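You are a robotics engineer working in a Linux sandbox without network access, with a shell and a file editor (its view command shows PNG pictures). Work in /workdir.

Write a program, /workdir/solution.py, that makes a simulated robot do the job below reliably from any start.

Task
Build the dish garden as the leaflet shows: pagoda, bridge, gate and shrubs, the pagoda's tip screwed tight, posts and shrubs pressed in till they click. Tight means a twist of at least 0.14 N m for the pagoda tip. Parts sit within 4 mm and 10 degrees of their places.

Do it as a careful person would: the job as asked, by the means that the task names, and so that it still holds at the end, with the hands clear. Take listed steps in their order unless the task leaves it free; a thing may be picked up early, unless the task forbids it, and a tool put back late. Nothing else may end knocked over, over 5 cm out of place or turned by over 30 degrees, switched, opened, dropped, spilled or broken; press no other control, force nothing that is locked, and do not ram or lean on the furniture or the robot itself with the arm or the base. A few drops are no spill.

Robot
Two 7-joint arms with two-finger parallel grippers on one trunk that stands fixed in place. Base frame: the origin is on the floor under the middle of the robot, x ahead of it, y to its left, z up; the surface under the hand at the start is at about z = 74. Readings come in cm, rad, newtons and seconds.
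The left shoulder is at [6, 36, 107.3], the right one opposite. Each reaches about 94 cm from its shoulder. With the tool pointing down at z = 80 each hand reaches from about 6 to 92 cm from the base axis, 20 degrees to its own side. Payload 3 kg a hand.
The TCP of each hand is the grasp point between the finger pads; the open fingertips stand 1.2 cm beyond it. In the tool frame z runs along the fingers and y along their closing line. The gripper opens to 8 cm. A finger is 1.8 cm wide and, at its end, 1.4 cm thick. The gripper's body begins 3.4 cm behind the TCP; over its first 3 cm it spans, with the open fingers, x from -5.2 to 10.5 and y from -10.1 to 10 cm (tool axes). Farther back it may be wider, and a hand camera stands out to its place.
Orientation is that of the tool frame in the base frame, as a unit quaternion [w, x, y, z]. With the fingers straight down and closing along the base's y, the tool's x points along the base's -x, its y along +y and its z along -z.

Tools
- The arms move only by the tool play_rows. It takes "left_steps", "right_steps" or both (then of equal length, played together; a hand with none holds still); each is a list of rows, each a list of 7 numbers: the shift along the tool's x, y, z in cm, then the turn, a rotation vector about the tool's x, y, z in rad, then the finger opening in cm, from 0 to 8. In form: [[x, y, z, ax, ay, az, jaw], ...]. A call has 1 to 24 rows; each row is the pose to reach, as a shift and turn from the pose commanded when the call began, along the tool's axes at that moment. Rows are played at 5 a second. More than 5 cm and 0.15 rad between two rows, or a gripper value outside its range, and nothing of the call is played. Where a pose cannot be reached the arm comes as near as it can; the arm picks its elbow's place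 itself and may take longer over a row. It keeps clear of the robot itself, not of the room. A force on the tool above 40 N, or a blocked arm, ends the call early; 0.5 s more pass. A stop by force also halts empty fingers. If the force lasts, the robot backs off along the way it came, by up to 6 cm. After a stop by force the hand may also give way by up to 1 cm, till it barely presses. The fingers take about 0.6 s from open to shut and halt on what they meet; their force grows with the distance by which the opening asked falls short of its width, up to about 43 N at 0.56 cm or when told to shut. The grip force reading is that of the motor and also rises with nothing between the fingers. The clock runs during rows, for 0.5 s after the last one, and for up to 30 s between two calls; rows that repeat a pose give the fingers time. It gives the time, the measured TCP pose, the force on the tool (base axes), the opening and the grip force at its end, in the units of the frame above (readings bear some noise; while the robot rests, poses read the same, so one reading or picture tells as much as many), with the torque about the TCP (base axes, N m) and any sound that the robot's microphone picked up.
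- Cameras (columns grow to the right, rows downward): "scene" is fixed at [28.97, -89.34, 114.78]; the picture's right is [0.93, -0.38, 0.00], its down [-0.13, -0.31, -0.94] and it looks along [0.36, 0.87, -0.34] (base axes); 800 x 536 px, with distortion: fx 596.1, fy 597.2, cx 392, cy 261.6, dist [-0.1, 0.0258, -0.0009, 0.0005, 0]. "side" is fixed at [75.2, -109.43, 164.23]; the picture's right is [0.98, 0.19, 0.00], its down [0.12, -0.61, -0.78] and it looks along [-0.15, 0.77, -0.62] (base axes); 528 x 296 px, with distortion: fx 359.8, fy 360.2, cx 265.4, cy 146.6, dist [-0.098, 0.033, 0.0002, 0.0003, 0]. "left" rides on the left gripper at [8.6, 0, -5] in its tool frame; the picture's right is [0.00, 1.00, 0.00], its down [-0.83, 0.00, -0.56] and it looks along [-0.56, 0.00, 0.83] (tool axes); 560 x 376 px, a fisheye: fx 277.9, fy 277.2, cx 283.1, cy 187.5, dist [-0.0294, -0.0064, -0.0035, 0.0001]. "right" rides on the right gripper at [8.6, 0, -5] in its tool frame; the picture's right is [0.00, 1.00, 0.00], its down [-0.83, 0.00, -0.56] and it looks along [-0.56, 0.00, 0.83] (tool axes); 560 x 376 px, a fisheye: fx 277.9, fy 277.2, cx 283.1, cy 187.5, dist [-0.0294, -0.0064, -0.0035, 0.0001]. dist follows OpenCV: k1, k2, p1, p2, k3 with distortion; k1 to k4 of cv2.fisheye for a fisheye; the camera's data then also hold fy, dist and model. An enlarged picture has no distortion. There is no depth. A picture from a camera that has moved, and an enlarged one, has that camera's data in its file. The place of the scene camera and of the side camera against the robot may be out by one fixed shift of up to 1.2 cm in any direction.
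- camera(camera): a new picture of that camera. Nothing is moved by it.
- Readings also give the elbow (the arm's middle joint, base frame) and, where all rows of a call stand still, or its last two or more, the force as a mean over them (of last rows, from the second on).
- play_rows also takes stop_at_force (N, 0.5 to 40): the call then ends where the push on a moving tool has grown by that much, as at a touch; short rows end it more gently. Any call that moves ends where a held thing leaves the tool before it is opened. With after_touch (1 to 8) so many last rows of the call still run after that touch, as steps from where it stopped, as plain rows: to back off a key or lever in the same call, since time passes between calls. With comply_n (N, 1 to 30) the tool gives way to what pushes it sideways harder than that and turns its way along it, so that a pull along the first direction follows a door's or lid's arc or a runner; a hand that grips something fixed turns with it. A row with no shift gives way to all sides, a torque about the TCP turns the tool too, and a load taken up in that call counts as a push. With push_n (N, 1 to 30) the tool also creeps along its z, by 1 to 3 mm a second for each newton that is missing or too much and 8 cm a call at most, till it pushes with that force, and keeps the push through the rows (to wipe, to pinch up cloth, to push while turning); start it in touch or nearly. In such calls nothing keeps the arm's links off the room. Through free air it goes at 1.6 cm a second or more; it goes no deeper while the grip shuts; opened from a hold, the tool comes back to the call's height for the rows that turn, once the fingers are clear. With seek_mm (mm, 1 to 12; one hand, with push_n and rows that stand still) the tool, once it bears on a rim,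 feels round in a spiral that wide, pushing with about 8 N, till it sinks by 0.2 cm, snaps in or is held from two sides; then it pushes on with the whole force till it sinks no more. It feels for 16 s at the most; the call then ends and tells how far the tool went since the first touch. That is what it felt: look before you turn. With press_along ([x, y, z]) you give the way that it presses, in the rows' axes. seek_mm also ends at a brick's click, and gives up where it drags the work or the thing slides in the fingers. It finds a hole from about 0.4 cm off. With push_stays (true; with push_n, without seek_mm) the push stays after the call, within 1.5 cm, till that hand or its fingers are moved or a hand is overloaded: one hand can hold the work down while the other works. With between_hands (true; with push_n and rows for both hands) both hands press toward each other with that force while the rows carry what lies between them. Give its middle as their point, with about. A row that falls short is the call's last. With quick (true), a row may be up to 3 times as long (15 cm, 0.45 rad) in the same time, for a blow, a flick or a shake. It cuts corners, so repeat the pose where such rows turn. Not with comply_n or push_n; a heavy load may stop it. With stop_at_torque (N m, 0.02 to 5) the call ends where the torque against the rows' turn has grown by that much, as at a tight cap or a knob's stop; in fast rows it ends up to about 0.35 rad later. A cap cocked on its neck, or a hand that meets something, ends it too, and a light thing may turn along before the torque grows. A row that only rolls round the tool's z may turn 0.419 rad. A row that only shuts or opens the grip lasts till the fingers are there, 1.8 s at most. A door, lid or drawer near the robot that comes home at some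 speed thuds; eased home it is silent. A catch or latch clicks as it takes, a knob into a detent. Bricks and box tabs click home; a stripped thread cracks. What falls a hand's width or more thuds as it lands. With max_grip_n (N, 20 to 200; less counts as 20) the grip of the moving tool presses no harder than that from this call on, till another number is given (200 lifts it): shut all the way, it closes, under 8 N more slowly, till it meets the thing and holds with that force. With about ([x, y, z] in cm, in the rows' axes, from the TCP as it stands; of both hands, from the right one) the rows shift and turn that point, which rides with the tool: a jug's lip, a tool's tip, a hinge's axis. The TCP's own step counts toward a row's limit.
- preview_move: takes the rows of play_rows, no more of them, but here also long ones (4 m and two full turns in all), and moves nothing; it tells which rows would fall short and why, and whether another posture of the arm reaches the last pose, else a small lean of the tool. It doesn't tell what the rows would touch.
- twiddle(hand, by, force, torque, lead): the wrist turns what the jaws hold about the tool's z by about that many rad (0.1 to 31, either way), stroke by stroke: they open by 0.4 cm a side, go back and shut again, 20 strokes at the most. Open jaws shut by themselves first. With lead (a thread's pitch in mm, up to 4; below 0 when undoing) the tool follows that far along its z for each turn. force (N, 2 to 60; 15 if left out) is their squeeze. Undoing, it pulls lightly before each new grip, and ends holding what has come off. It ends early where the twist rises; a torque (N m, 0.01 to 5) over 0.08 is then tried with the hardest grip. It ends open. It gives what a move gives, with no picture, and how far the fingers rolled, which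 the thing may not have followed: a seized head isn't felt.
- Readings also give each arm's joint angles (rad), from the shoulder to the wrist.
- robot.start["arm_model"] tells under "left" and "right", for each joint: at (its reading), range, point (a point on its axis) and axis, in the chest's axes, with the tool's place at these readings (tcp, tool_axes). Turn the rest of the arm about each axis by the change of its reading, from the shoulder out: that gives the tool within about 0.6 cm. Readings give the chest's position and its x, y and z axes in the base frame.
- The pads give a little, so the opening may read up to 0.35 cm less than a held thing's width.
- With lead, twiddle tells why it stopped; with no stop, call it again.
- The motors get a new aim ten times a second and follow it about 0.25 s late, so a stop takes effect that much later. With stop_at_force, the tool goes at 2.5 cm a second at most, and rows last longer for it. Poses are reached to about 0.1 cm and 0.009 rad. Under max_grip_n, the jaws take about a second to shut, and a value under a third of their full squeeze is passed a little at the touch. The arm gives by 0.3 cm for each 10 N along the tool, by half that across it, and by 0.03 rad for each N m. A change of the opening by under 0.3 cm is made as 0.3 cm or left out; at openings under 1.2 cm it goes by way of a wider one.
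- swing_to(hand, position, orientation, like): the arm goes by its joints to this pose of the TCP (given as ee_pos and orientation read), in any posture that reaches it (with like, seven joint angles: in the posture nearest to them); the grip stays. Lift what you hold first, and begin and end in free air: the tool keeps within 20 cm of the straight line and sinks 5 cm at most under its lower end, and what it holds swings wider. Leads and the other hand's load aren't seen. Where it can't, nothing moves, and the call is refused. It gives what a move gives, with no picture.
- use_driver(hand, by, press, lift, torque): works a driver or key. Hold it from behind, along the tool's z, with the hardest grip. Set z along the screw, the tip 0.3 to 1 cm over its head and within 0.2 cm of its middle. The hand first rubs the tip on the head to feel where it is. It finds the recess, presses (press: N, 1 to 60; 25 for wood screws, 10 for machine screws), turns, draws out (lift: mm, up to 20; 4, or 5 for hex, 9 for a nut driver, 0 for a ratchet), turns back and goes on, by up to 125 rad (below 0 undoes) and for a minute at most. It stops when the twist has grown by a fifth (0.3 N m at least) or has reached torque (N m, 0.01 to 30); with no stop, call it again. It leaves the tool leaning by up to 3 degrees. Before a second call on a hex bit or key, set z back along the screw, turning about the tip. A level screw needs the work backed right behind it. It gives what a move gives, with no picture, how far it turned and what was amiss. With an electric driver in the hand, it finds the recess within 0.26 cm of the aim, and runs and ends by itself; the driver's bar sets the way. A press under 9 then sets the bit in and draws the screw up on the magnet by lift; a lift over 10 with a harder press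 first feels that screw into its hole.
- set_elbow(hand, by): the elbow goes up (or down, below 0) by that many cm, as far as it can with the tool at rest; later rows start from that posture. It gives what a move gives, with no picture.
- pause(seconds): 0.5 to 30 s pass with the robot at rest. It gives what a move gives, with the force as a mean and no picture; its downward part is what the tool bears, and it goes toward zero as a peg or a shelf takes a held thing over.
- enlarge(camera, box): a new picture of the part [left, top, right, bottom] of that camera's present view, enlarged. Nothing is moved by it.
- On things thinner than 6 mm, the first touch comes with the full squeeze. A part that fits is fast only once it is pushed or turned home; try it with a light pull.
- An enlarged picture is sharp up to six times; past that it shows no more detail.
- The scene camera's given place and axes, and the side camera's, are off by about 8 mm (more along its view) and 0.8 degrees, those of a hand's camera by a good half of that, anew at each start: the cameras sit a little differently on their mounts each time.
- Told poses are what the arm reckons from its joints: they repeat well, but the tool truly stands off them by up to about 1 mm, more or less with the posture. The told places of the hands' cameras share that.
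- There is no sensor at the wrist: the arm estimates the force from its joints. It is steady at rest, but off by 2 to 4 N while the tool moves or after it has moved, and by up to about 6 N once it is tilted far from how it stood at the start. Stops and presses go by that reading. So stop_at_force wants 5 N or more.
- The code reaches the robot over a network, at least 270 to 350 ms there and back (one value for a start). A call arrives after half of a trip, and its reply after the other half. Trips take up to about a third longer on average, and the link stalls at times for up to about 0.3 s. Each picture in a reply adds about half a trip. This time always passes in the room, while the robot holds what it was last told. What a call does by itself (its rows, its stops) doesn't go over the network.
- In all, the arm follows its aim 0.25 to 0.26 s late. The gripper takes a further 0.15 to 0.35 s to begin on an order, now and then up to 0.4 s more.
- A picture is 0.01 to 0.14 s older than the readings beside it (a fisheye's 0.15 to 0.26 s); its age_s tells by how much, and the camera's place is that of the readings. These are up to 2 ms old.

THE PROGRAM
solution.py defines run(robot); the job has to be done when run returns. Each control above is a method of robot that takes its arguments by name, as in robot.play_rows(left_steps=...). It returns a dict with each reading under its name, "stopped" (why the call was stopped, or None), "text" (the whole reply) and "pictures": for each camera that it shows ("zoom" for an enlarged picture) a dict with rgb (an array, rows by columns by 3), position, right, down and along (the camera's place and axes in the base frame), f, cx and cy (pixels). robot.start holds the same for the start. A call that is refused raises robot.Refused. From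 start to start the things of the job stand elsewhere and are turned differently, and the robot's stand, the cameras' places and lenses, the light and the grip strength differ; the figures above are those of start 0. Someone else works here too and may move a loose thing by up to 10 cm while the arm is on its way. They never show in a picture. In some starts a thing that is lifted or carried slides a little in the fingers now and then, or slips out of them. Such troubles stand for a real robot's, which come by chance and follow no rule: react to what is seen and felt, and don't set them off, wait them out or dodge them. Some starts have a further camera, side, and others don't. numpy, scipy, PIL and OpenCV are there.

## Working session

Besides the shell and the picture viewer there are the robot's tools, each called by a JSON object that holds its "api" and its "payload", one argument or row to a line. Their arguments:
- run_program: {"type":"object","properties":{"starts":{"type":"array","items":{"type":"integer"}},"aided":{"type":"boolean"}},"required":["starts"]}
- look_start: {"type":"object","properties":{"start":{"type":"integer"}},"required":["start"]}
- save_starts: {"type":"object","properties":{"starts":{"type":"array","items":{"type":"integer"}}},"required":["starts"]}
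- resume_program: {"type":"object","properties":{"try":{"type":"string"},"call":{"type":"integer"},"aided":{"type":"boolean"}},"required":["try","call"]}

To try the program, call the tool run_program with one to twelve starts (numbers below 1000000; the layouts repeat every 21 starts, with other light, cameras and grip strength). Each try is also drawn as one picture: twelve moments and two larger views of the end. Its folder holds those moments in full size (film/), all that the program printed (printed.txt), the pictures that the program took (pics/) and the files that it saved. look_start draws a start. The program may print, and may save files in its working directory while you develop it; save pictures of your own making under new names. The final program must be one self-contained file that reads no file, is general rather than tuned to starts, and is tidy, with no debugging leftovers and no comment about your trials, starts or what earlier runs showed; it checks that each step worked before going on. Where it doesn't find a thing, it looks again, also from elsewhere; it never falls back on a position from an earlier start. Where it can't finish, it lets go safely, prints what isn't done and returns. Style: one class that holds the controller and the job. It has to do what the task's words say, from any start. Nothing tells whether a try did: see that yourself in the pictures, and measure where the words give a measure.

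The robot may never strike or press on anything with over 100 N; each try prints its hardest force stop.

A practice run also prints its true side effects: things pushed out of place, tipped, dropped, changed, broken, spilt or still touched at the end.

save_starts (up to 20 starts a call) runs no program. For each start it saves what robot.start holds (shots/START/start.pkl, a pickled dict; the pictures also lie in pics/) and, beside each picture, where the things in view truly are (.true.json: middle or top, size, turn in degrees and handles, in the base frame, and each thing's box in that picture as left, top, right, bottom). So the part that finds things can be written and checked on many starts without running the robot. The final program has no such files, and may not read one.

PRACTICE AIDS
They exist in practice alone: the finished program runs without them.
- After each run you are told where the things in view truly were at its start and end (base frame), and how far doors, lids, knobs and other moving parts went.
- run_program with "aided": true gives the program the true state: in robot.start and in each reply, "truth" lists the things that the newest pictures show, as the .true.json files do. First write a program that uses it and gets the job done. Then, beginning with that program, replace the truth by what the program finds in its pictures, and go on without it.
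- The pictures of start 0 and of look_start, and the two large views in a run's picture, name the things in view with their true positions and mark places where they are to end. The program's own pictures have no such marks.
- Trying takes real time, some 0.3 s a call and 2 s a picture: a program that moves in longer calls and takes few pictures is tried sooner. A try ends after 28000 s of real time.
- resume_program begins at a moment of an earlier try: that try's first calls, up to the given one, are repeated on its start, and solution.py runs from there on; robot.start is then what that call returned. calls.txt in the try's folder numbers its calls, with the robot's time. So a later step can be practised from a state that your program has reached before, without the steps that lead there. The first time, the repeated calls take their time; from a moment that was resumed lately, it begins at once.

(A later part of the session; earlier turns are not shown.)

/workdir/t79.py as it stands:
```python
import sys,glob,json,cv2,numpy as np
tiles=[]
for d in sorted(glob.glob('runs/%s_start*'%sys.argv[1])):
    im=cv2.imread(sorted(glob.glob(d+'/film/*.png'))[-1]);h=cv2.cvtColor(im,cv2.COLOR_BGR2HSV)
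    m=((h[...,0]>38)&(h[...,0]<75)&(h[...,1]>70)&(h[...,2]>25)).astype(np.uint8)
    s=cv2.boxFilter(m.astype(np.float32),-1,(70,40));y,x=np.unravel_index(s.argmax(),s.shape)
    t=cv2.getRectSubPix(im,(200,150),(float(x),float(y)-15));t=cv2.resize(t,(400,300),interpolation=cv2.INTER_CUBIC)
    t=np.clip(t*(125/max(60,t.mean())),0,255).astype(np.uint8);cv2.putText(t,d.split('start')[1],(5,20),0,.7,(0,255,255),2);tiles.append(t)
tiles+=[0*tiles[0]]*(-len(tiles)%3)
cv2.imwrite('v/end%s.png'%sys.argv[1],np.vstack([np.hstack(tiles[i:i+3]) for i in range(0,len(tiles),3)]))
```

View /workdir/v/end065.png

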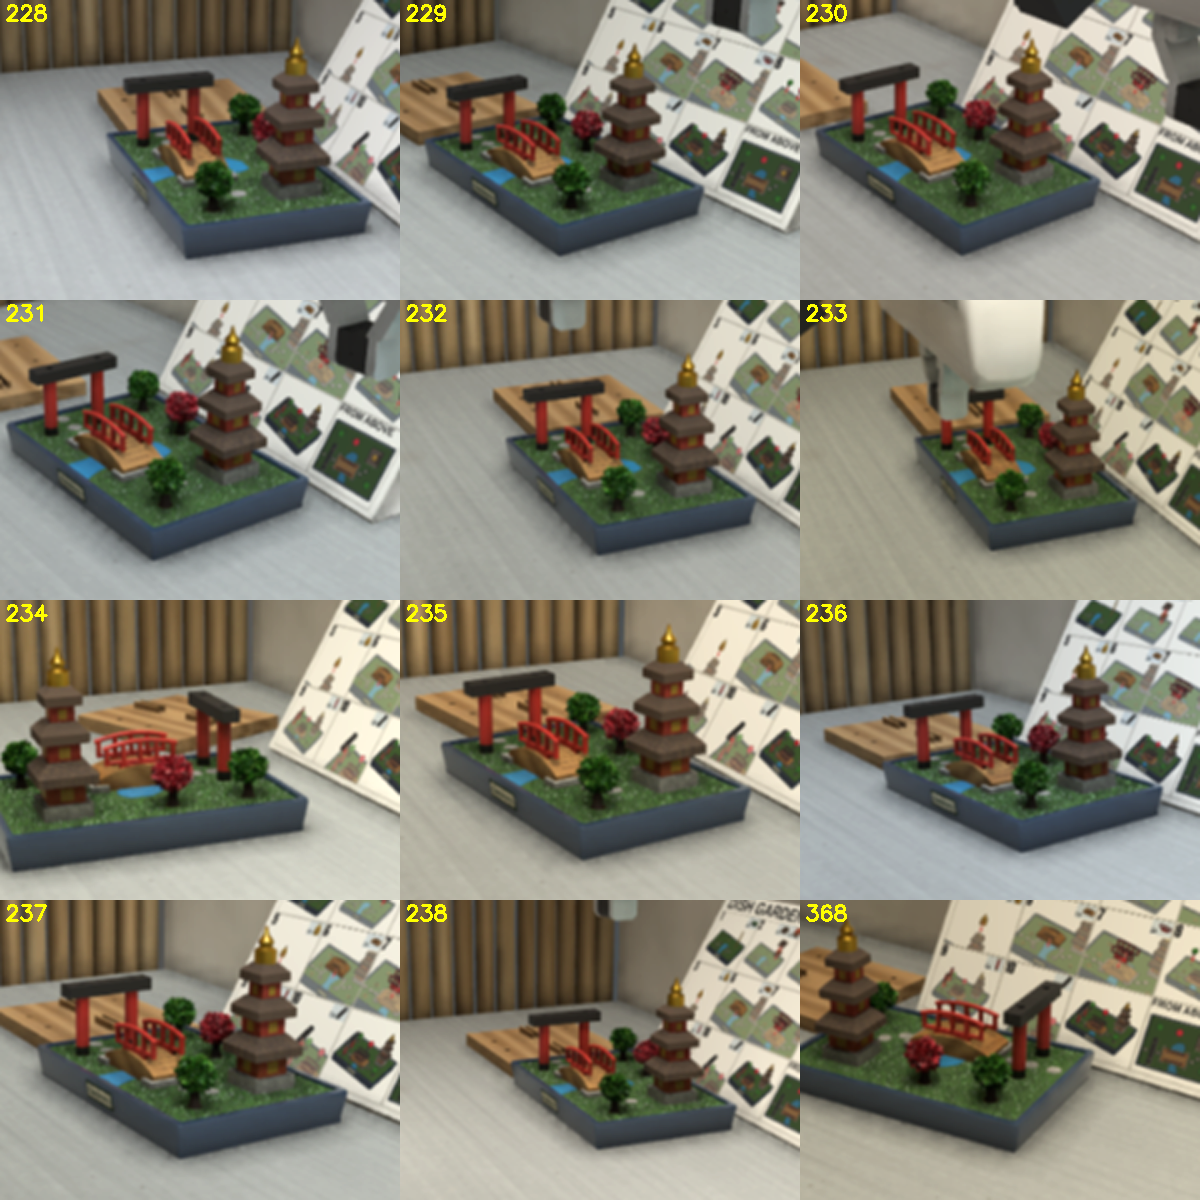

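{"api": "run_program", "payload": {
  "starts": [239,240,241,243,244,245,246,247,248]
}}

```text
start 239: the program ran to its end; ended at 1426 s after 547 calls; force stops 0; side effects: none; picture: runs/066_start239/film.png
truly, at the start (base frame, cm): garden dish middle [71.8, 6.3, 82.4], turned -88.0 degrees; pagoda plinth middle [89.3, -27.1, 75.7], turned -151.0 degrees; large roof middle [46.3, -22.5, 75.0], turned -41.0 degrees; large storey middle [60.7, -29.7, 74.9], turned 168.0 degrees; medium roof middle [55.5, -13.2, 74.9], turned 121.0 degrees; small storey middle [78.2, -21.7, 74.8], turned 1.0 degrees; small roof middle [49.6, 2.6, 74.8], turned 37.0 degrees; bridge railing middle [71.0, 45.7, 78.0], turned -78.0 degrees; bridge railing middle [73.3, 35.0, 78.0], turned -78.0 degrees; bridge deck middle [47.2, 21.9, 75.2], turned 149.0 degrees; gate lintel middle [41.8, 5.4, 74.7], turned -177.0 degrees; pagoda tip middle [56.5, 9.0, 75.1], turned 40.0 degrees; gate post middle [64.5, 42.8, 79.2], turned 102.0 degrees; gate post middle [65.7, 36.9, 79.2], turned 102.0 degrees; green shrub middle [94.9, 41.0, 75.9], turned -153.0 degrees; red shrub middle [87.5, 41.1, 75.9], turned -109.0 degrees
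truly, at the end (base frame, cm): garden dish middle [71.8, 6.3, 82.4], turned -88.0 degrees; pagoda plinth middle [75.9, -2.1, 78.9], turned -89.0 degrees; large roof middle [76.0, -2.1, 81.6], turned -178.0 degrees; large storey middle [76.0, -2.1, 83.6], turned 92.0 degrees; medium roof middle [76.0, -2.1, 85.4], turned 91.0 degrees; small storey middle [76.0, -2.1, 87.2], turned 1.0 degrees; small roof middle [76.0, -2.1, 88.8], turned -89.0 degrees; bridge railing middle [66.5, 7.1, 80.2], turned -88.0 degrees; bridge railing middle [69.9, 7.2, 80.2], turned 92.0 degrees; bridge deck middle [68.2, 7.1, 78.4], turned 92.0 degrees; gate lintel middle [68.0, 16.2, 84.5], turned -88.0 degrees; pagoda tip middle [76.0, -2.1, 91.5], turned 111.0 degrees; gate post middle [71.1, 16.3, 80.5], turned -149.0 degrees; gate post middle [64.9, 16.1, 80.5], turned 1.0 degrees; green shrub middle [66.5, -4.6, 79.1], turned 121.0 degrees; red shrub middle [77.5, 8.5, 79.1], turned 132.0 degrees
Trying again: the large storey slipped out of the fingers.
Trying again: the green shrub slipped out of the fingers.
The dish garden is built.

start 240: the program ran to its end; ended at 1488 s after 564 calls; force stops 1, the hardest at 42 N; side effects: none; picture: runs/066_start240/film.png
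truly, at the start (base frame, cm): garden dish middle [70.7, 1.7, 82.4], turned -95.0 degrees; pagoda plinth middle [78.6, -21.6, 75.7], turned -64.0 degrees; large roof middle [48.0, -9.9, 75.0], turned 175.0 degrees; large storey middle [64.8, -35.5, 74.9], turned 41.0 degrees; medium roof middle [54.7, -21.3, 74.9], turned -58.0 degrees; small storey middle [57.9, -30.5, 74.8], turned 175.0 degrees; small roof middle [75.4, -43.2, 74.8], turned -41.0 degrees; bridge railing middle [79.0, 38.0, 78.0], turned -90.0 degrees; bridge railing middle [79.0, 27.0, 78.0], turned -90.0 degrees; bridge deck middle [44.9, 3.2, 75.2], turned -6.0 degrees; gate lintel middle [54.1, 15.7, 74.7], turned 18.0 degrees; pagoda tip middle [64.0, -19.4, 75.1], turned -88.0 degrees; gate post middle [72.0, 36.5, 79.2], turned 90.0 degrees; gate post middle [72.0, 30.5, 79.2], turned 90.0 degrees; green shrub middle [83.8, 49.5, 75.9], turned -122.0 degrees; red shrub middle [91.6, 31.5, 75.9], turned -177.0 degrees
truly, at the end (base frame, cm): garden dish middle [70.8, 1.7, 82.4], turned -95.0 degrees; pagoda plinth middle [73.9, -7.2, 78.9], turned 175.0 degrees; large roof middle [74.0, -7.1, 81.6], turned 85.0 degrees; large storey middle [73.9, -7.1, 83.6], turned -96.0 degrees; medium roof middle [73.9, -7.1, 85.4], turned 174.0 degrees; small storey middle [73.9, -7.2, 87.2], turned -96.0 degrees; small roof middle [73.9, -7.1, 88.8], turned -6.0 degrees; bridge railing middle [65.6, 3.1, 80.2], turned -96.0 degrees; bridge railing middle [69.0, 2.8, 80.2], turned 85.0 degrees; bridge deck middle [67.3, 3.0, 78.4], turned 84.0 degrees; gate lintel middle [68.3, 12.0, 84.5], turned 85.0 degrees; pagoda tip middle [73.9, -7.2, 91.5], turned -76.0 degrees; gate post middle [71.3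, 11.7, 80.5], turned 163.0 degrees; gate post middle [65.1, 12.2, 80.5], turned -96.0 degrees; green shrub middle [64.3, -8.6, 79.1], turned 114.0 degrees; red shrub middle [76.7, 3.1, 79.1], turned -21.0 degrees
The dish garden is built.

start 241: the program ran to its end; ended at 1340 s after 515 calls; force stops 0; side effects: none; picture: runs/066_start241/film.png
truly, at the start (base frame, cm): garden dish middle [72.5, -2.6, 82.4], turned -91.0 degrees; pagoda plinth middle [51.0, -4.9, 75.7], turned -46.0 degrees; large roof middle [48.6, -20.8, 75.0], turned 98.0 degrees; large storey middle [64.8, -52.9, 74.9], turned 139.0 degrees; medium roof middle [75.6, -43.9, 74.9], turned 49.0 degrees; small storey middle [67.3, -26.3, 74.8], turned -19.0 degrees; small roof middle [57.3, -32.0, 74.8], turned 86.0 degrees; bridge railing middle [74.5, 33.0, 78.0], turned -90.0 degrees; bridge railing middle [74.5, 22.0, 78.0], turned -90.0 degrees; bridge deck middle [44.5, 7.2, 75.2], turned -27.0 degrees; gate lintel middle [57.5, 24.1, 74.7], turned 3.0 degrees; pagoda tip middle [70.7, -21.6, 75.1], turned -164.0 degrees; gate post middle [67.5, 31.5, 79.2], turned 90.0 degrees; gate post middle [67.5, 25.5, 79.2], turned 90.0 degrees; green shrub middle [94.6, 42.2, 75.9], turned 178.0 degrees; red shrub middle [91.1, 24.0, 75.9], turned -13.0 degrees
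truly, at the end (base frame, cm): garden dish middle [72.5, -2.6, 82.4], turned -91.0 degrees; pagoda plinth middle [76.4, -11.2, 78.9], turned 179.0 degrees; large roof middle [76.4, -11.2, 81.6], turned -1.0 degrees; large storey middle [76.3, -11.2, 83.6], turned 88.0 degrees; medium roof middle [76.4, -11.2, 85.4], turned 88.0 degrees; small storey middle [76.3, -11.2, 87.2], turned 89.0 degrees; small roof middle [76.3, -11.3, 88.8], turned -91.0 degrees; bridge railing middle [67.5, -1.5, 80.2], turned -91.0 degrees; bridge railing middle [70.8, -1.6, 80.2], turned 89.0 degrees; bridge deck middle [69.1, -1.6, 78.4], turned -91.0 degrees; gate lintel middle [69.3, 7.5, 84.5], turned 89.0 degrees; pagoda tip middle [76.3, -11.2, 91.5], turned 114.0 degrees; gate post middle [66.2, 7.5, 80.5], turned 146.0 degrees; gate post middle [72.4, 7.4, 80.5], turned -168.0 degrees; green shrub middle [66.8, -13.3, 79.1], turned 119.0 degrees; red shrub middle [78.4, -0.8, 79.1], turned -1.0 degrees
Trying again: the plinth slipped out of the fingers.
The dish garden is built.

start 243: the program ran to its end; ended at 1454 s after 543 calls; force stops 0; side effects: none; picture: runs/066_start243/film.png
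truly, at the start (base frame, cm): garden dish middle [68.5, -4.7, 82.4], turned -92.0 degrees; pagoda plinth middle [63.8, -47.0, 75.7], turned 167.0 degrees; large roof middle [74.3, -52.8, 75.0], turned 132.0 degrees; large storey middle [47.9, -12.5, 74.9], turned 19.0 degrees; medium roof middle [88.9, -40.4, 74.9], turned 8.0 degrees; small storey middle [71.0, -38.1, 74.8], turned 156.0 degrees; small roof middle [57.4, -25.5, 74.8], turned 112.0 degrees; bridge railing middle [74.5, 33.0, 78.0], turned -90.0 degrees; bridge railing middle [74.5, 22.0, 78.0], turned -90.0 degrees; bridge deck middle [48.0, -1.9, 75.2], turned -140.0 degrees; gate lintel middle [47.6, 16.7, 74.7], turned -167.0 degrees; pagoda tip middle [47.5, -36.1, 75.1], turned 169.0 degrees; gate post middle [67.5, 31.5, 79.2], turned 90.0 degrees; gate post middle [67.5, 25.5, 79.2], turned 90.0 degrees; green shrub middle [74.4, 45.1, 75.9], turned -94.0 degrees; red shrub middle [91.3, 17.7, 75.9], turned -174.0 degrees
truly, at the end (base frame, cm): garden dish middle [68.5, -4.8, 82.4], turned -92.0 degrees; pagoda plinth middle [72.2, -13.4, 78.9], turned -93.0 degrees; large roof middle [72.2, -13.4, 81.6], turned -2.0 degrees; large storey middle [72.2, -13.4, 83.6], turned 88.0 degrees; medium roof middle [72.2, -13.5, 85.4], turned -93.0 degrees; small storey middle [72.2, -13.4, 87.2], turned 177.0 degrees; small roof middle [72.1, -13.5, 88.8], turned 177.0 degrees; bridge railing middle [63.4, -3.5, 80.2], turned -93.0 degrees; bridge railing middle [66.8, -3.7, 80.2], turned 87.0 degrees; bridge deck middle [65.0, -3.7, 78.4], turned -93.0 degrees; gate lintel middle [65.4, 5.3, 84.5], turned -92.0 degrees; pagoda tip middle [72.2, -13.4, 91.5], turned -164.0 degrees; gate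 post middle [68.6, 5.2, 80.5], turned -167.0 degrees; gate post middle [62.4, 5.5, 80.5], turned -136.0 degrees; green shrub middle [75.0, 5.0, 79.1], turned 13.0 degrees; red shrub middle [74.4, -3.0, 79.1], turned 19.0 degrees
The dish garden is built.

start 244: the program ran to its end; ended at 1691 s after 589 calls; force stops 0; side effects: none; picture: runs/066_start244/film.png
truly, at the start (base frame, cm): garden dish middle [65.7, -5.7, 82.4], turned -91.0 degrees; pagoda plinth middle [82.1, -33.1, 75.7], turned -20.0 degrees; large roof middle [75.5, -51.9, 75.0], turned -88.0 degrees; large storey middle [69.7, -26.8, 74.9], turned 21.0 degrees; medium roof middle [54.4, -34.7, 74.9], turned 26.0 degrees; small storey middle [64.5, -25.3, 74.8], turned -180.0 degrees; small roof middle [70.7, -35.7, 74.8], turned -81.0 degrees; bridge railing middle [73.8, 42.8, 78.0], turned -91.0 degrees; bridge railing middle [73.7, 31.8, 78.0], turned -91.0 degrees; bridge deck middle [48.1, -15.8, 75.2], turned -132.0 degrees; gate lintel middle [49.9, 20.6, 74.7], turned -55.0 degrees; pagoda tip middle [87.4, -23.1, 75.1], turned 174.0 degrees; gate post middle [66.8, 41.4, 79.2], turned 89.0 degrees; gate post middle [66.7, 35.4, 79.2], turned 89.0 degrees; green shrub middle [62.3, 47.3, 76.1], turned -76.0 degrees; red shrub middle [88.9, 33.7, 75.9], turned -1.0 degrees
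truly, at the end (base frame, cm): garden dish middle [65.7, -5.7, 82.4], turned -91.0 degrees; pagoda plinth middle [69.5, -14.3, 78.9], turned 179.0 degrees; large roof middle [69.5, -14.3, 81.6], turned 89.0 degrees; large storey middle [69.6, -14.2, 83.6], turned 179.0 degrees; medium roof middle [69.6, -14.2, 85.4], turned 89.0 degrees; small storey middle [69.6, -14.2, 87.2], turned -90.0 degrees; small roof middle [69.6, -14.2, 88.8], turned -91.0 degrees; bridge railing middle [60.4, -4.8, 80.2], turned -91.0 degrees; bridge railing middle [63.9, -4.8, 80.2], turned 89.0 degrees; bridge deck middle [62.1, -4.7, 78.4], turned 89.0 degrees; gate lintel middle [62.3, 4.4, 84.5], turned -91.0 degrees; pagoda tip middle [69.6, -14.2, 91.5], turned 57.0 degrees; gate post middle [65.4, 4.3, 80.5], turned 88.0 degrees; gate post middle [59.2, 4.4, 80.5], turned 44.0 degrees; green shrub middle [71.8, 4.2, 79.1], turned -16.0 degrees; red shrub middle [71.5, -3.8, 79.1], turned -31.0 degrees
Trying again: the plinth slipped out of the fingers.
Trying again: the tip needs another grip.
Trying again: the deck slipped out of the fingers.
Trying again: the green shrub slipped out of the fingers.
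Trying again: the green shrub is no longer where it was.
Trying again: the green shrub needs another grip.
Trying again: the green shrub needs another grip.
Trying again: the green shrub does not show clearly in the fingers.
Trying again: the green shrub may not lie as it was put down.
The dish garden is built.

start 245: the program ran to its end; ended at 1615 s after 549 calls; force stops 0; side effects: none; picture: runs/066_start245/film.png
truly, at the start (base frame, cm): garden dish middle [72.5, -9.1, 82.4], turned -92.0 degrees; pagoda plinth middle [76.4, -37.5, 75.7], turned 4.0 degrees; large roof middle [84.2, -39.4, 75.0], turned -20.0 degrees; large storey middle [56.1, -42.2, 74.9], turned -129.0 degrees; medium roof middle [49.0, -31.2, 74.9], turned -161.0 degrees; small storey middle [59.4, -30.8, 74.8], turned 177.0 degrees; small roof middle [68.4, -54.8, 74.8], turned 131.0 degrees; bridge railing middle [74.5, 28.0, 78.0], turned -90.0 degrees; bridge railing middle [74.5, 17.0, 78.0], turned -90.0 degrees; bridge deck middle [44.9, -13.2, 75.2], turned -167.0 degrees; gate lintel middle [49.0, 27.5, 74.7], turned 173.0 degrees; pagoda tip middle [53.7, -22.1, 75.1], turned -176.0 degrees; gate post middle [67.5, 26.5, 79.2], turned 90.0 degrees; gate post middle [67.5, 20.5, 79.2], turned 90.0 degrees; green shrub middle [85.8, 32.7, 76.3], turned 98.0 degrees; red shrub middle [64.7, 40.0, 75.9], turned -122.0 degrees
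truly, at the end (base frame, cm): garden dish middle [72.5, -9.1, 82.4], turned -92.0 degrees; pagoda plinth middle [76.2, -17.8, 78.9], turned 178.0 degrees; large roof middle [76.1, -17.8, 81.6], turned 178.0 degrees; large storey middle [76.2, -17.8, 83.6], turned -2.0 degrees; medium roof middle [76.2, -17.7, 85.4], turned -92.0 degrees; small storey middle [76.2, -17.7, 87.2], turned 88.0 degrees; small roof middle [76.2, -17.8, 88.8], turned 178.0 degrees; bridge railing middle [67.3, -8.0, 80.2], turned -91.0 degrees; bridge railing middle [70.6, -8.1, 80.2], turned 88.0 degrees; bridge deck middle [68.9, -8.0, 78.4], turned -92.0 degrees; gate lintel middle [69.3, 0.9, 84.5], turned -92.0 degrees; pagoda tip middle [76.2, -17.8, 91.5], turned -108.0 degrees; gate post middle [72.4, 0.9, 80.5], turned -106.0 degrees; gate post middle [66.2, 1.1, 80.5], turned 44.0 degrees; green shrub middle [78.8, 0.7, 79.1], turned -94.0 degrees; red shrub middle [78.3, -7.3, 79.1], turned 0.0 degrees
Trying again: the large roof is no longer where it was.
Trying again: the green shrub slipped out of the fingers.
The dish garden is built.

start 246: the program ran to its end; ended at 1374 s after 491 calls; force stops 0; side effects: none; picture: runs/066_start246/film.png
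truly, at the start (base frame, cm): garden dish middle [72.6, -5.4, 82.4], turned -94.0 degrees; pagoda plinth middle [76.0, -43.7, 75.7], turned -91.0 degrees; large roof middle [46.3, -31.4, 75.0], turned -153.0 degrees; large storey middle [54.3, -38.6, 74.9], turned -58.0 degrees; medium roof middle [78.0, -33.6, 74.9], turned 89.0 degrees; small storey middle [57.5, -44.1, 74.8], turned 68.0 degrees; small roof middle [86.0, -36.8, 74.8], turned 148.0 degrees; bridge railing middle [74.5, 28.0, 78.0], turned -90.0 degrees; bridge railing middle [74.5, 17.0, 78.0], turned -90.0 degrees; bridge deck middle [50.1, 10.6, 75.2], turned 168.0 degrees; gate lintel middle [55.0, 21.1, 74.7], turned -132.0 degrees; pagoda tip middle [65.7, -27.6, 75.1], turned 89.0 degrees; gate post middle [67.5, 26.5, 79.2], turned 90.0 degrees; gate post middle [67.5, 20.5, 79.2], turned 90.0 degrees; green shrub middle [92.9, 32.7, 75.9], turned 15.0 degrees; red shrub middle [59.3, 30.6, 75.9], turned 48.0 degrees
truly, at the end (base frame, cm): garden dish middle [72.6, -5.4, 82.4], turned -94.0 degrees; pagoda plinth middle [76.0, -14.2, 78.9], turned -94.0 degrees; large roof middle [76.0, -14.2, 81.6], turned 86.0 degrees; large storey middle [76.0, -14.2, 83.6], turned 176.0 degrees; medium roof middle [76.0, -14.2, 85.4], turned 86.0 degrees; small storey middle [75.9, -14.2, 87.2], turned 176.0 degrees; small roof middle [75.9, -14.2, 88.8], turned -95.0 degrees; bridge railing middle [67.5, -4.2, 80.2], turned -94.0 degrees; bridge railing middle [70.9, -4.4, 80.2], turned 86.0 degrees; bridge deck middle [69.2, -4.2, 78.4], turned 86.0 degrees; gate lintel middle [69.9, 4.8, 84.5], turned -94.0 degrees; pagoda tip middle [76.0, -14.2, 91.5], turned -109.0 degrees; gate post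 middle [72.9, 4.6, 80.5], turned 28.0 degrees; gate post middle [66.7, 5.0, 80.5], turned -139.0 degrees; green shrub middle [79.3, 4.1, 79.1], turned 71.0 degrees; red shrub middle [78.5, -3.8, 79.1], turned 68.0 degrees
The dish garden is built.

start 247: the program ran to its end; ended at 1397 s after 503 calls; force stops 0; side effects: none; picture: runs/066_start247/film.png
truly, at the start (base frame, cm): garden dish middle [72.2, 7.8, 82.4], turned -87.0 degrees; pagoda plinth middle [67.8, -23.4, 75.7], turned -118.0 degrees; large roof middle [84.1, -24.0, 75.0], turned 179.0 degrees; large storey middle [54.0, -23.0, 74.9], turned -32.0 degrees; medium roof middle [59.5, -15.0, 74.9], turned -175.0 degrees; small storey middle [64.6, -38.7, 74.8], turned -155.0 degrees; small roof middle [67.3, -16.2, 74.8], turned -79.0 degrees; bridge railing middle [75.2, 45.3, 78.0], turned -90.0 degrees; bridge railing middle [75.3, 34.3, 78.0], turned -90.0 degrees; bridge deck middle [45.5, 7.6, 75.2], turned -104.0 degrees; gate lintel middle [50.1, 31.5, 74.7], turned -40.0 degrees; pagoda tip middle [79.7, -12.4, 75.1], turned 120.0 degrees; gate post middle [68.3, 43.8, 79.2], turned 90.0 degrees; gate post middle [68.3, 37.8, 79.2], turned 90.0 degrees; green shrub middle [94.6, 33.5, 75.9], turned 26.0 degrees; red shrub middle [58.9, 53.3, 75.9], turned -150.0 degrees
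truly, at the end (base frame, cm): garden dish middle [72.2, 7.8, 82.4], turned -87.0 degrees; pagoda plinth middle [76.6, -0.6, 78.9], turned -177.0 degrees; large roof middle [76.6, -0.5, 81.6], turned -177.0 degrees; large storey middle [76.6, -0.5, 83.6], turned -87.0 degrees; medium roof middle [76.6, -0.5, 85.4], turned 3.0 degrees; small storey middle [76.6, -0.5, 87.2], turned 93.0 degrees; small roof middle [76.6, -0.6, 88.8], turned 2.0 degrees; bridge railing middle [66.9, 8.3, 80.2], turned -87.0 degrees; bridge railing middle [70.4, 8.6, 80.2], turned 93.0 degrees; bridge deck middle [68.7, 8.5, 78.4], turned -87.0 degrees; gate lintel middle [68.2, 17.5, 84.5], turned -87.0 degrees; pagoda tip middle [76.6, -0.5, 91.5], turned -83.0 degrees; gate post middle [71.3, 17.7, 80.5], turned -12.0 degrees; gate post middle [65.1, 17.4, 80.5], turned -11.0 degrees; green shrub middle [67.2, -3.3, 79.1], turned 123.0 degrees; red shrub middle [77.9, 10.0, 79.1], turned -13.0 degrees
Trying again: the medium roof is no longer where it was.
The dish garden is built.

start 248: the program ran to its end; ended at 2624 s after 950 calls; force stops 1, the hardest at 40 N; side effects: none; picture: runs/066_start248/film.png
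truly, at the start (base frame, cm): garden dish middle [70.7, -12.1, 82.4], turned -91.0 degrees; pagoda plinth middle [70.9, -36.5, 75.7], turned 32.0 degrees; large roof middle [75.0, -47.9, 75.0], turned 31.0 degrees; large storey middle [61.2, -44.7, 74.9], turned 27.0 degrees; medium roof middle [44.9, -22.2, 74.9], turned -166.0 degrees; small storey middle [57.9, -52.4, 74.8], turned -16.0 degrees; small roof middle [62.1, -31.6, 74.8], turned -5.0 degrees; bridge railing middle [70.9, 24.4, 78.0], turned -83.0 degrees; bridge railing middle [72.2, 13.4, 78.0], turned -83.0 degrees; bridge deck middle [50.8, 12.8, 75.2], turned 100.0 degrees; gate lintel middle [51.8, -10.0, 74.7], turned -38.0 degrees; pagoda tip middle [88.6, -36.2, 75.1], turned -106.0 degrees; gate post middle [64.1, 22.0, 79.2], turned 97.0 degrees; gate post middle [64.8, 16.1, 79.2], turned 97.0 degrees; green shrub middle [91.1, 32.2, 75.9], turned -27.0 degrees; red shrub middle [45.9, 26.1, 75.9], turned 97.0 degrees
truly, at the end (base frame, cm): garden dish middle [70.7, -12.1, 82.4], turned -90.0 degrees; pagoda plinth middle [74.7, -20.6, 78.9], turned 179.0 degrees; large roof middle [74.7, -20.6, 81.6], turned 0.0 degrees; large storey middle [74.7, -20.6, 83.6], turned 90.0 degrees; medium roof middle [74.7, -20.6, 85.4], turned -91.0 degrees; small storey middle [74.7, -20.6, 87.2], turned 89.0 degrees; small roof middle [74.6, -20.6, 88.8], turned -91.0 degrees; bridge railing middle [65.6, -11.1, 80.2], turned 89.0 degrees; bridge railing middle [69.0, -11.1, 80.2], turned 90.0 degrees; bridge deck middle [67.3, -11.1, 78.4], turned 89.0 degrees; gate lintel middle [67.3, -2.0, 84.5], turned 90.0 degrees; pagoda tip middle [74.7, -20.6, 91.5], turned 55.0 degrees; gate post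 middle [70.4, -2.1, 80.5], turned -30.0 degrees; gate post middle [64.2, -2.0, 80.5], turned -31.0 degrees; green shrub middle [65.2, -22.8, 79.1], turned 89.0 degrees; red shrub middle [76.6, -10.1, 79.1], turned 0.0 degrees
Trying again: the tip is no longer where it was.
Trying again: the railing does not go in.
Trying again: the railing has turned in the fingers.
Trying again: the railing does not sit well.
Trying again: the railing does not go in.
Trying again: the railing has turned in the fingers.
Trying again: the railing does not show clearly in the fingers.
The dish garden is built.
```

```bash
cd /workdir && cmp solution.py old/c14/solution_065.py && echo SAME && wc -l solution.py && python3 t79.py 066 && ls -la v/end066.png && cat t73.py && ls
```

```text
SAME
2298 solution.py
-rw-r--r-- 1 agent agent 1372991 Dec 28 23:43 v/end066.png
import sys,re
def seq(run):
    L=[l.split() for l in open('runs/%s/calls.txt'%run)];t=0;out=[]
    for n,s,_,k in L:
        out.append((int(n),float(s)-t,k));t=float(s)
    return out
s=seq(sys.argv[1]);a,b=int(sys.argv[2]),int(sys.argv[3]);line=''
for n,d,k in s[a-1:b]:
    if n%20==0: line+='\n[%d] '%n
    line+=('%.1f '%d if k=='play_rows' else k[0].upper()+' ')
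print(line)
ba.py
ba2.py
build.py
dev.py
dishviews.pkl
e1.py
e10.py
e11.py
e12.py
e2.py
e3.py
e4.py
e5.py
e6.py
e7.py
e8.py
e9.py
eye0.pkl
fake.py
lg.sh
lib0.py
log.txt
m1.py
m2.py
m3.py
m4.py
mkmid.py
mkres.py
mont.py
o1.txt
o2.txt
off.py
old
ortho.py
p1_geometry.py
p2_shapes.py
p3_vision.py
p4_arm.py
p5_kinds.py
p6_finder.py
p7_job.py
pics
pr.sh
runs
shots
sk.py
solution.py
start0
sub.py
t1.py
t10.py
t11.py
t12.py
t13.py
t14.py
t15.py
t16.py
t17.py
t18.py
t19.py
t2.py
t20.py
t21.py
t22.py
t23.py
t24.py
t25.py
t26.py
t27.py
t28.py
t3.py
t30.py
t31.py
t32.py
t33.py
t34.py
t35.py
t36.py
t37.py
t38.py
t39.py
t4.py
t41.py
t42.py
t43.py
t44.py
t45.py
t46.py
t47.py
t48.py
t49.py
t5.py
t50.py
t51.py
t52.py
t53.py
t54.py
t55.py
t56.py
t57.py
t58.py
t59.py
t6.py
t60.py
t61.py
t62.py
t63.py
t64.py
t65.py
t66.py
t67.py
t68.py
t69.py
t7.py
t70.py
t71.py
t72.py
t73.py
t74.py
t75.py
t76.py
t77.py
t78.py
t79.py
t8.py
t9.py
t_clear.py
text.txt
tr.py
tx.sh
v
why.py
x_a.py
x_b.py
x_const.py
x_core.py
x_drop.py
x_far.py
x_g.py
x_h.py
x_kin.py
x_log.py
x_res.py
x_survey.py
zk.py
```

View /workdir/v/end066.png

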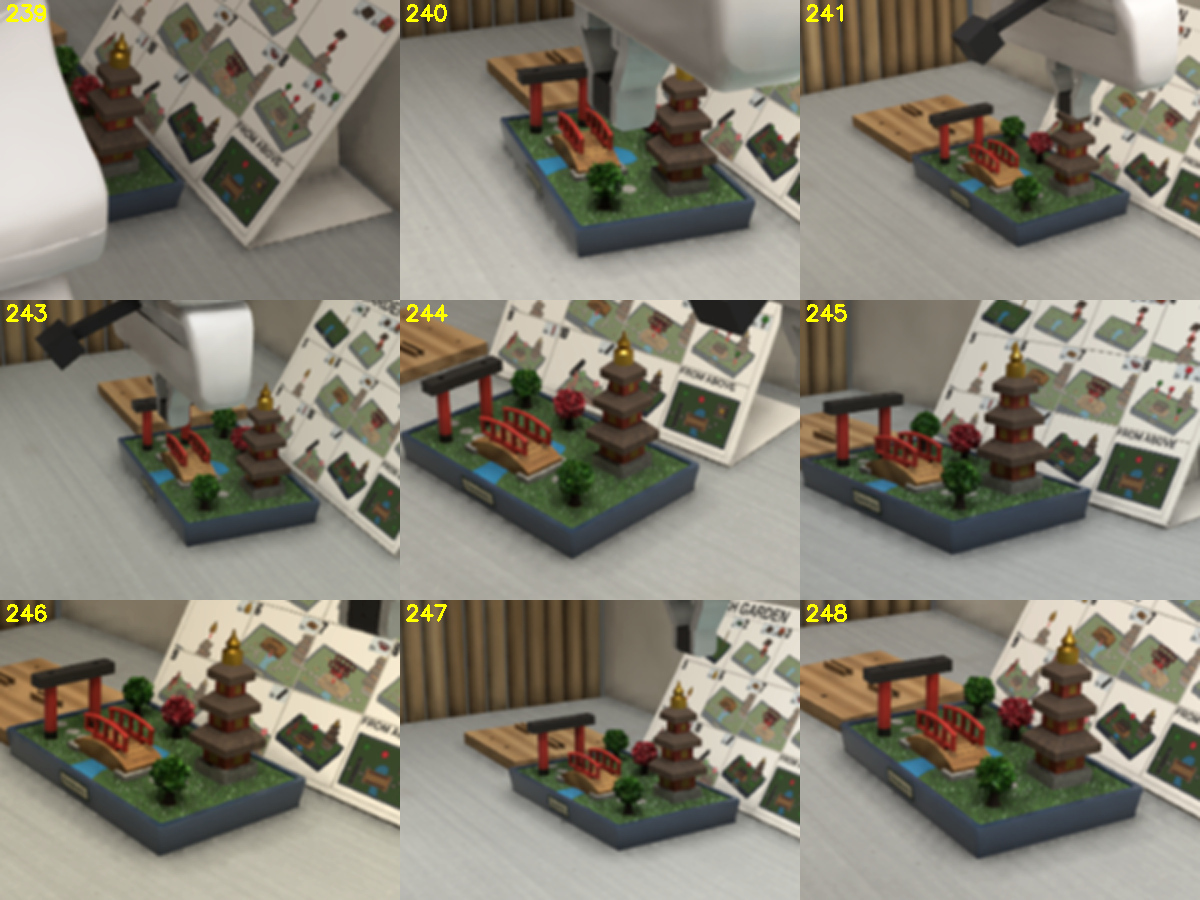

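```bash
cd /workdir && ls runs | tail -25 && ls runs/066* | head -30 && grep -nE "open\(|pickle|np\.load|imread|imwrite|truth|\.save\(" solution.py; grep -nE "^class |^def run" solution.py; grep -niE "#.*(start [0-9]|trial|earlier run|debug)" solution.py
```

```text
064_start284
064_start305
064_start326
064_start347
065_start228
065_start229
065_start230
065_start231
065_start232
065_start233
065_start234
065_start235
065_start236
065_start237
065_start238
065_start368
066_start239
066_start240
066_start241
066_start243
066_start244
066_start245
066_start246
066_start247
066_start248
runs/066_start239:
calls.txt
film
film.png
pics
printed.txt
solution.py

runs/066_start240:
calls.txt
film
film.png
pics
printed.txt
solution.py

runs/066_start241:
calls.txt
film
film.png
pics
printed.txt
solution.py

runs/066_start243:
calls.txt
film
film.png
pics
printed.txt
1190:class Setback(Exception):
1198:class Gardener:
2297:def run(robot):
```

```bash
cd /workdir && cat t79.py; for s in 239 240 241 243; do echo == $s; ls runs/066_start$s/film; ls runs/066_start$s/pics | grep png | tail -6; tail -4 runs/066_start$s/printed.txt; tail -3 runs/066_start$s/calls.txt; done
```

```text
import sys,glob,json,cv2,numpy as np
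tiles=[]
for d in sorted(glob.glob('runs/%s_start*'%sys.argv[1])):
    im=cv2.imread(sorted(glob.glob(d+'/film/*.png'))[-1]);h=cv2.cvtColor(im,cv2.COLOR_BGR2HSV)
    m=((h[...,0]>38)&(h[...,0]<75)&(h[...,1]>70)&(h[...,2]>25)).astype(np.uint8)
    s=cv2.boxFilter(m.astype(np.float32),-1,(70,40));y,x=np.unravel_index(s.argmax(),s.shape)
    t=cv2.getRectSubPix(im,(200,150),(float(x),float(y)-15));t=cv2.resize(t,(400,300),interpolation=cv2.INTER_CUBIC)
    t=np.clip(t*(125/max(60,t.mean())),0,255).astype(np.uint8);cv2.putText(t,d.split('start')[1],(5,20),0,.7,(0,255,255),2);tiles.append(t)
tiles+=[0*tiles[0]]*(-len(tiles)%3)
cv2.imwrite('v/end%s.png'%sys.argv[1],np.vstack([np.hstack(tiles[i:i+3]) for i in range(0,len(tiles),3)]))
== 239
00_0s.png
01_44s.png
02_100s.png
03_144s.png
04_206s.png
05_297s.png
06_461s.png
07_649s.png
08_898s.png
09_1062s.png
10_1251s.png
11_1426s.png
584_zoom.png
590_zoom.png
593_zoom.png
594_zoom.png
601_zoom.png
602_zoom.png
Trying again: the large storey slipped out of the fingers.
Trying again: the green shrub slipped out of the fingers.
The dish garden is built.
545 1416.2 s enlarge
546 1421.8 s play_rows
547 1426.2 s play_rows
== 240
00_0s.png
01_45s.png
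02_93s.png
03_155s.png
04_227s.png
05_324s.png
06_451s.png
07_692s.png
08_909s.png
09_1122s.png
10_1316s.png
11_1488s.png
601_zoom.png
606_zoom.png
608_zoom.png
609_zoom.png
619_zoom.png
620_zoom.png
The dish garden is built.
562 1478.4 s enlarge
563 1483.8 s play_rows
564 1488.0 s play_rows
== 241
00_0s.png
01_44s.png
02_93s.png
03_142s.png
04_212s.png
05_308s.png
06_384s.png
07_543s.png
08_808s.png
09_998s.png
10_1170s.png
11_1340s.png
549_zoom.png
555_zoom.png
557_zoom.png
558_zoom.png
567_zoom.png
568_zoom.png
Trying again: the plinth slipped out of the fingers.
The dish garden is built.
513 1330.1 s enlarge
514 1335.8 s play_rows
515 1340.2 s play_rows
== 243
00_0s.png
01_46s.png
02_94s.png
03_138s.png
04_208s.png
05_302s.png
06_433s.png
07_602s.png
08_911s.png
09_1074s.png
10_1255s.png
11_1454s.png
579_zoom.png
584_zoom.png
586_zoom.png
587_zoom.png
596_zoom.png
597_zoom.png
The dish garden is built.
541 1443.7 s enlarge
542 1449.1 s play_rows
543 1453.4 s play_rows
```

View /workdir/runs/066_start240/film.png

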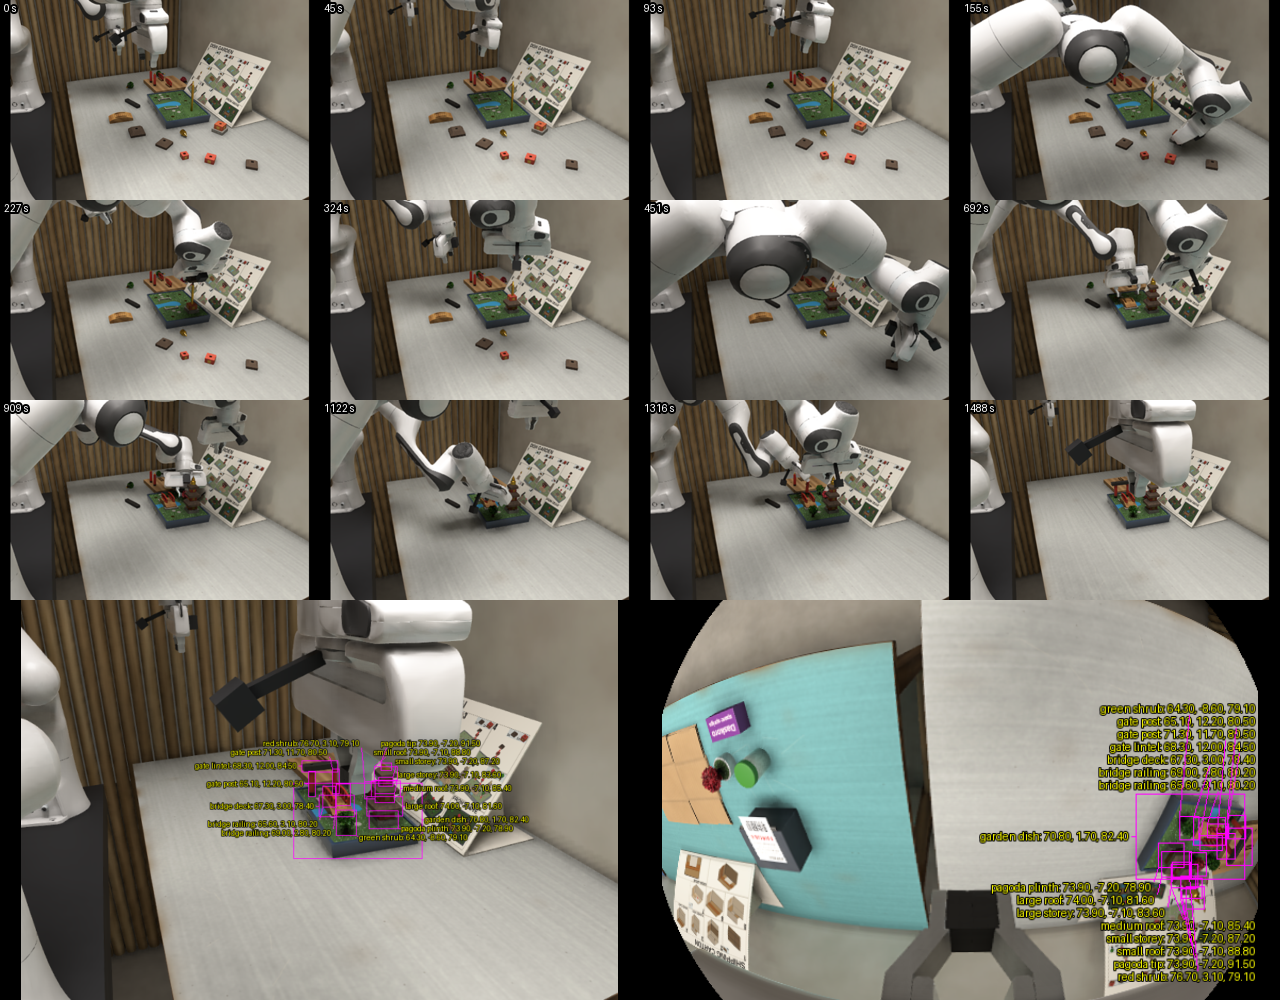

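View /workdir/runs/066_start239/film.png

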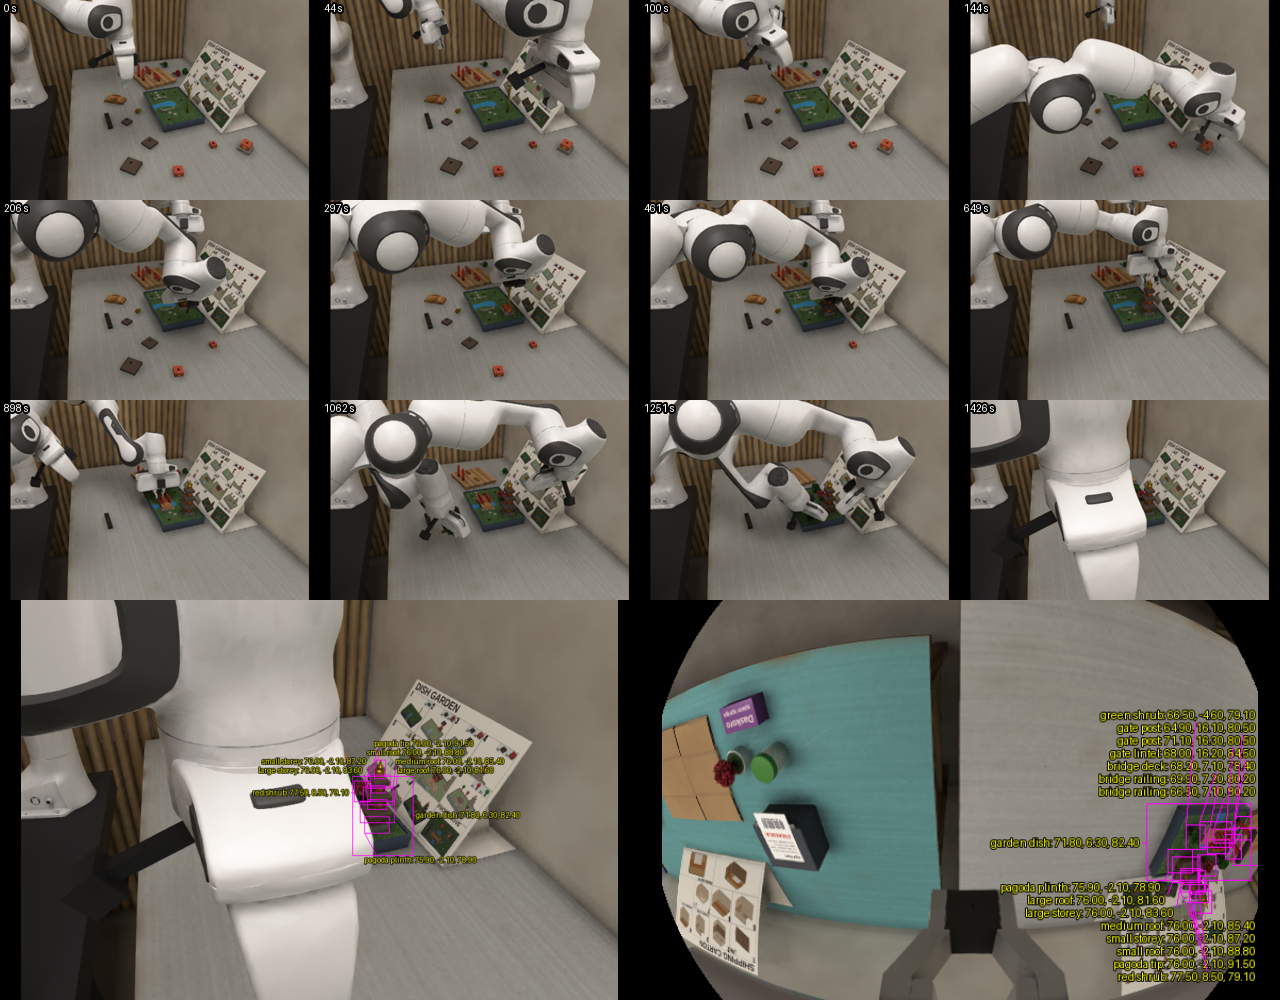

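```bash
cd /workdir && cat > t80.py <<'E'
import glob,cv2,numpy as np
rows=[]
for s in (239,240):
    fs=sorted(glob.glob('runs/066_start%d/pics/*_zoom.png'%s))[-8:]
    t=[]
    for f in fs:
        im=cv2.imread(f);k=min(380/im.shape[1],280/im.shape[0]);im=cv2.resize(im,None,fx=k,fy=k,interpolation=cv2.INTER_AREA)
        c=np.zeros((280,380,3),np.uint8);c[:im.shape[0],:im.shape[1]]=np.clip(im*(120/max(50,im.mean())),0,255)
        cv2.putText(c,'%d %s'%(s,f.split('/')[-1][:3]),(5,20),0,.6,(0,255,255),2);t.append(c)
    rows+=[np.hstack(t[:4]),np.hstack(t[4:])]
cv2.imwrite('v/last066.png',np.vstack(rows))
E
python3 t80.py
```

```text
(no output)
```

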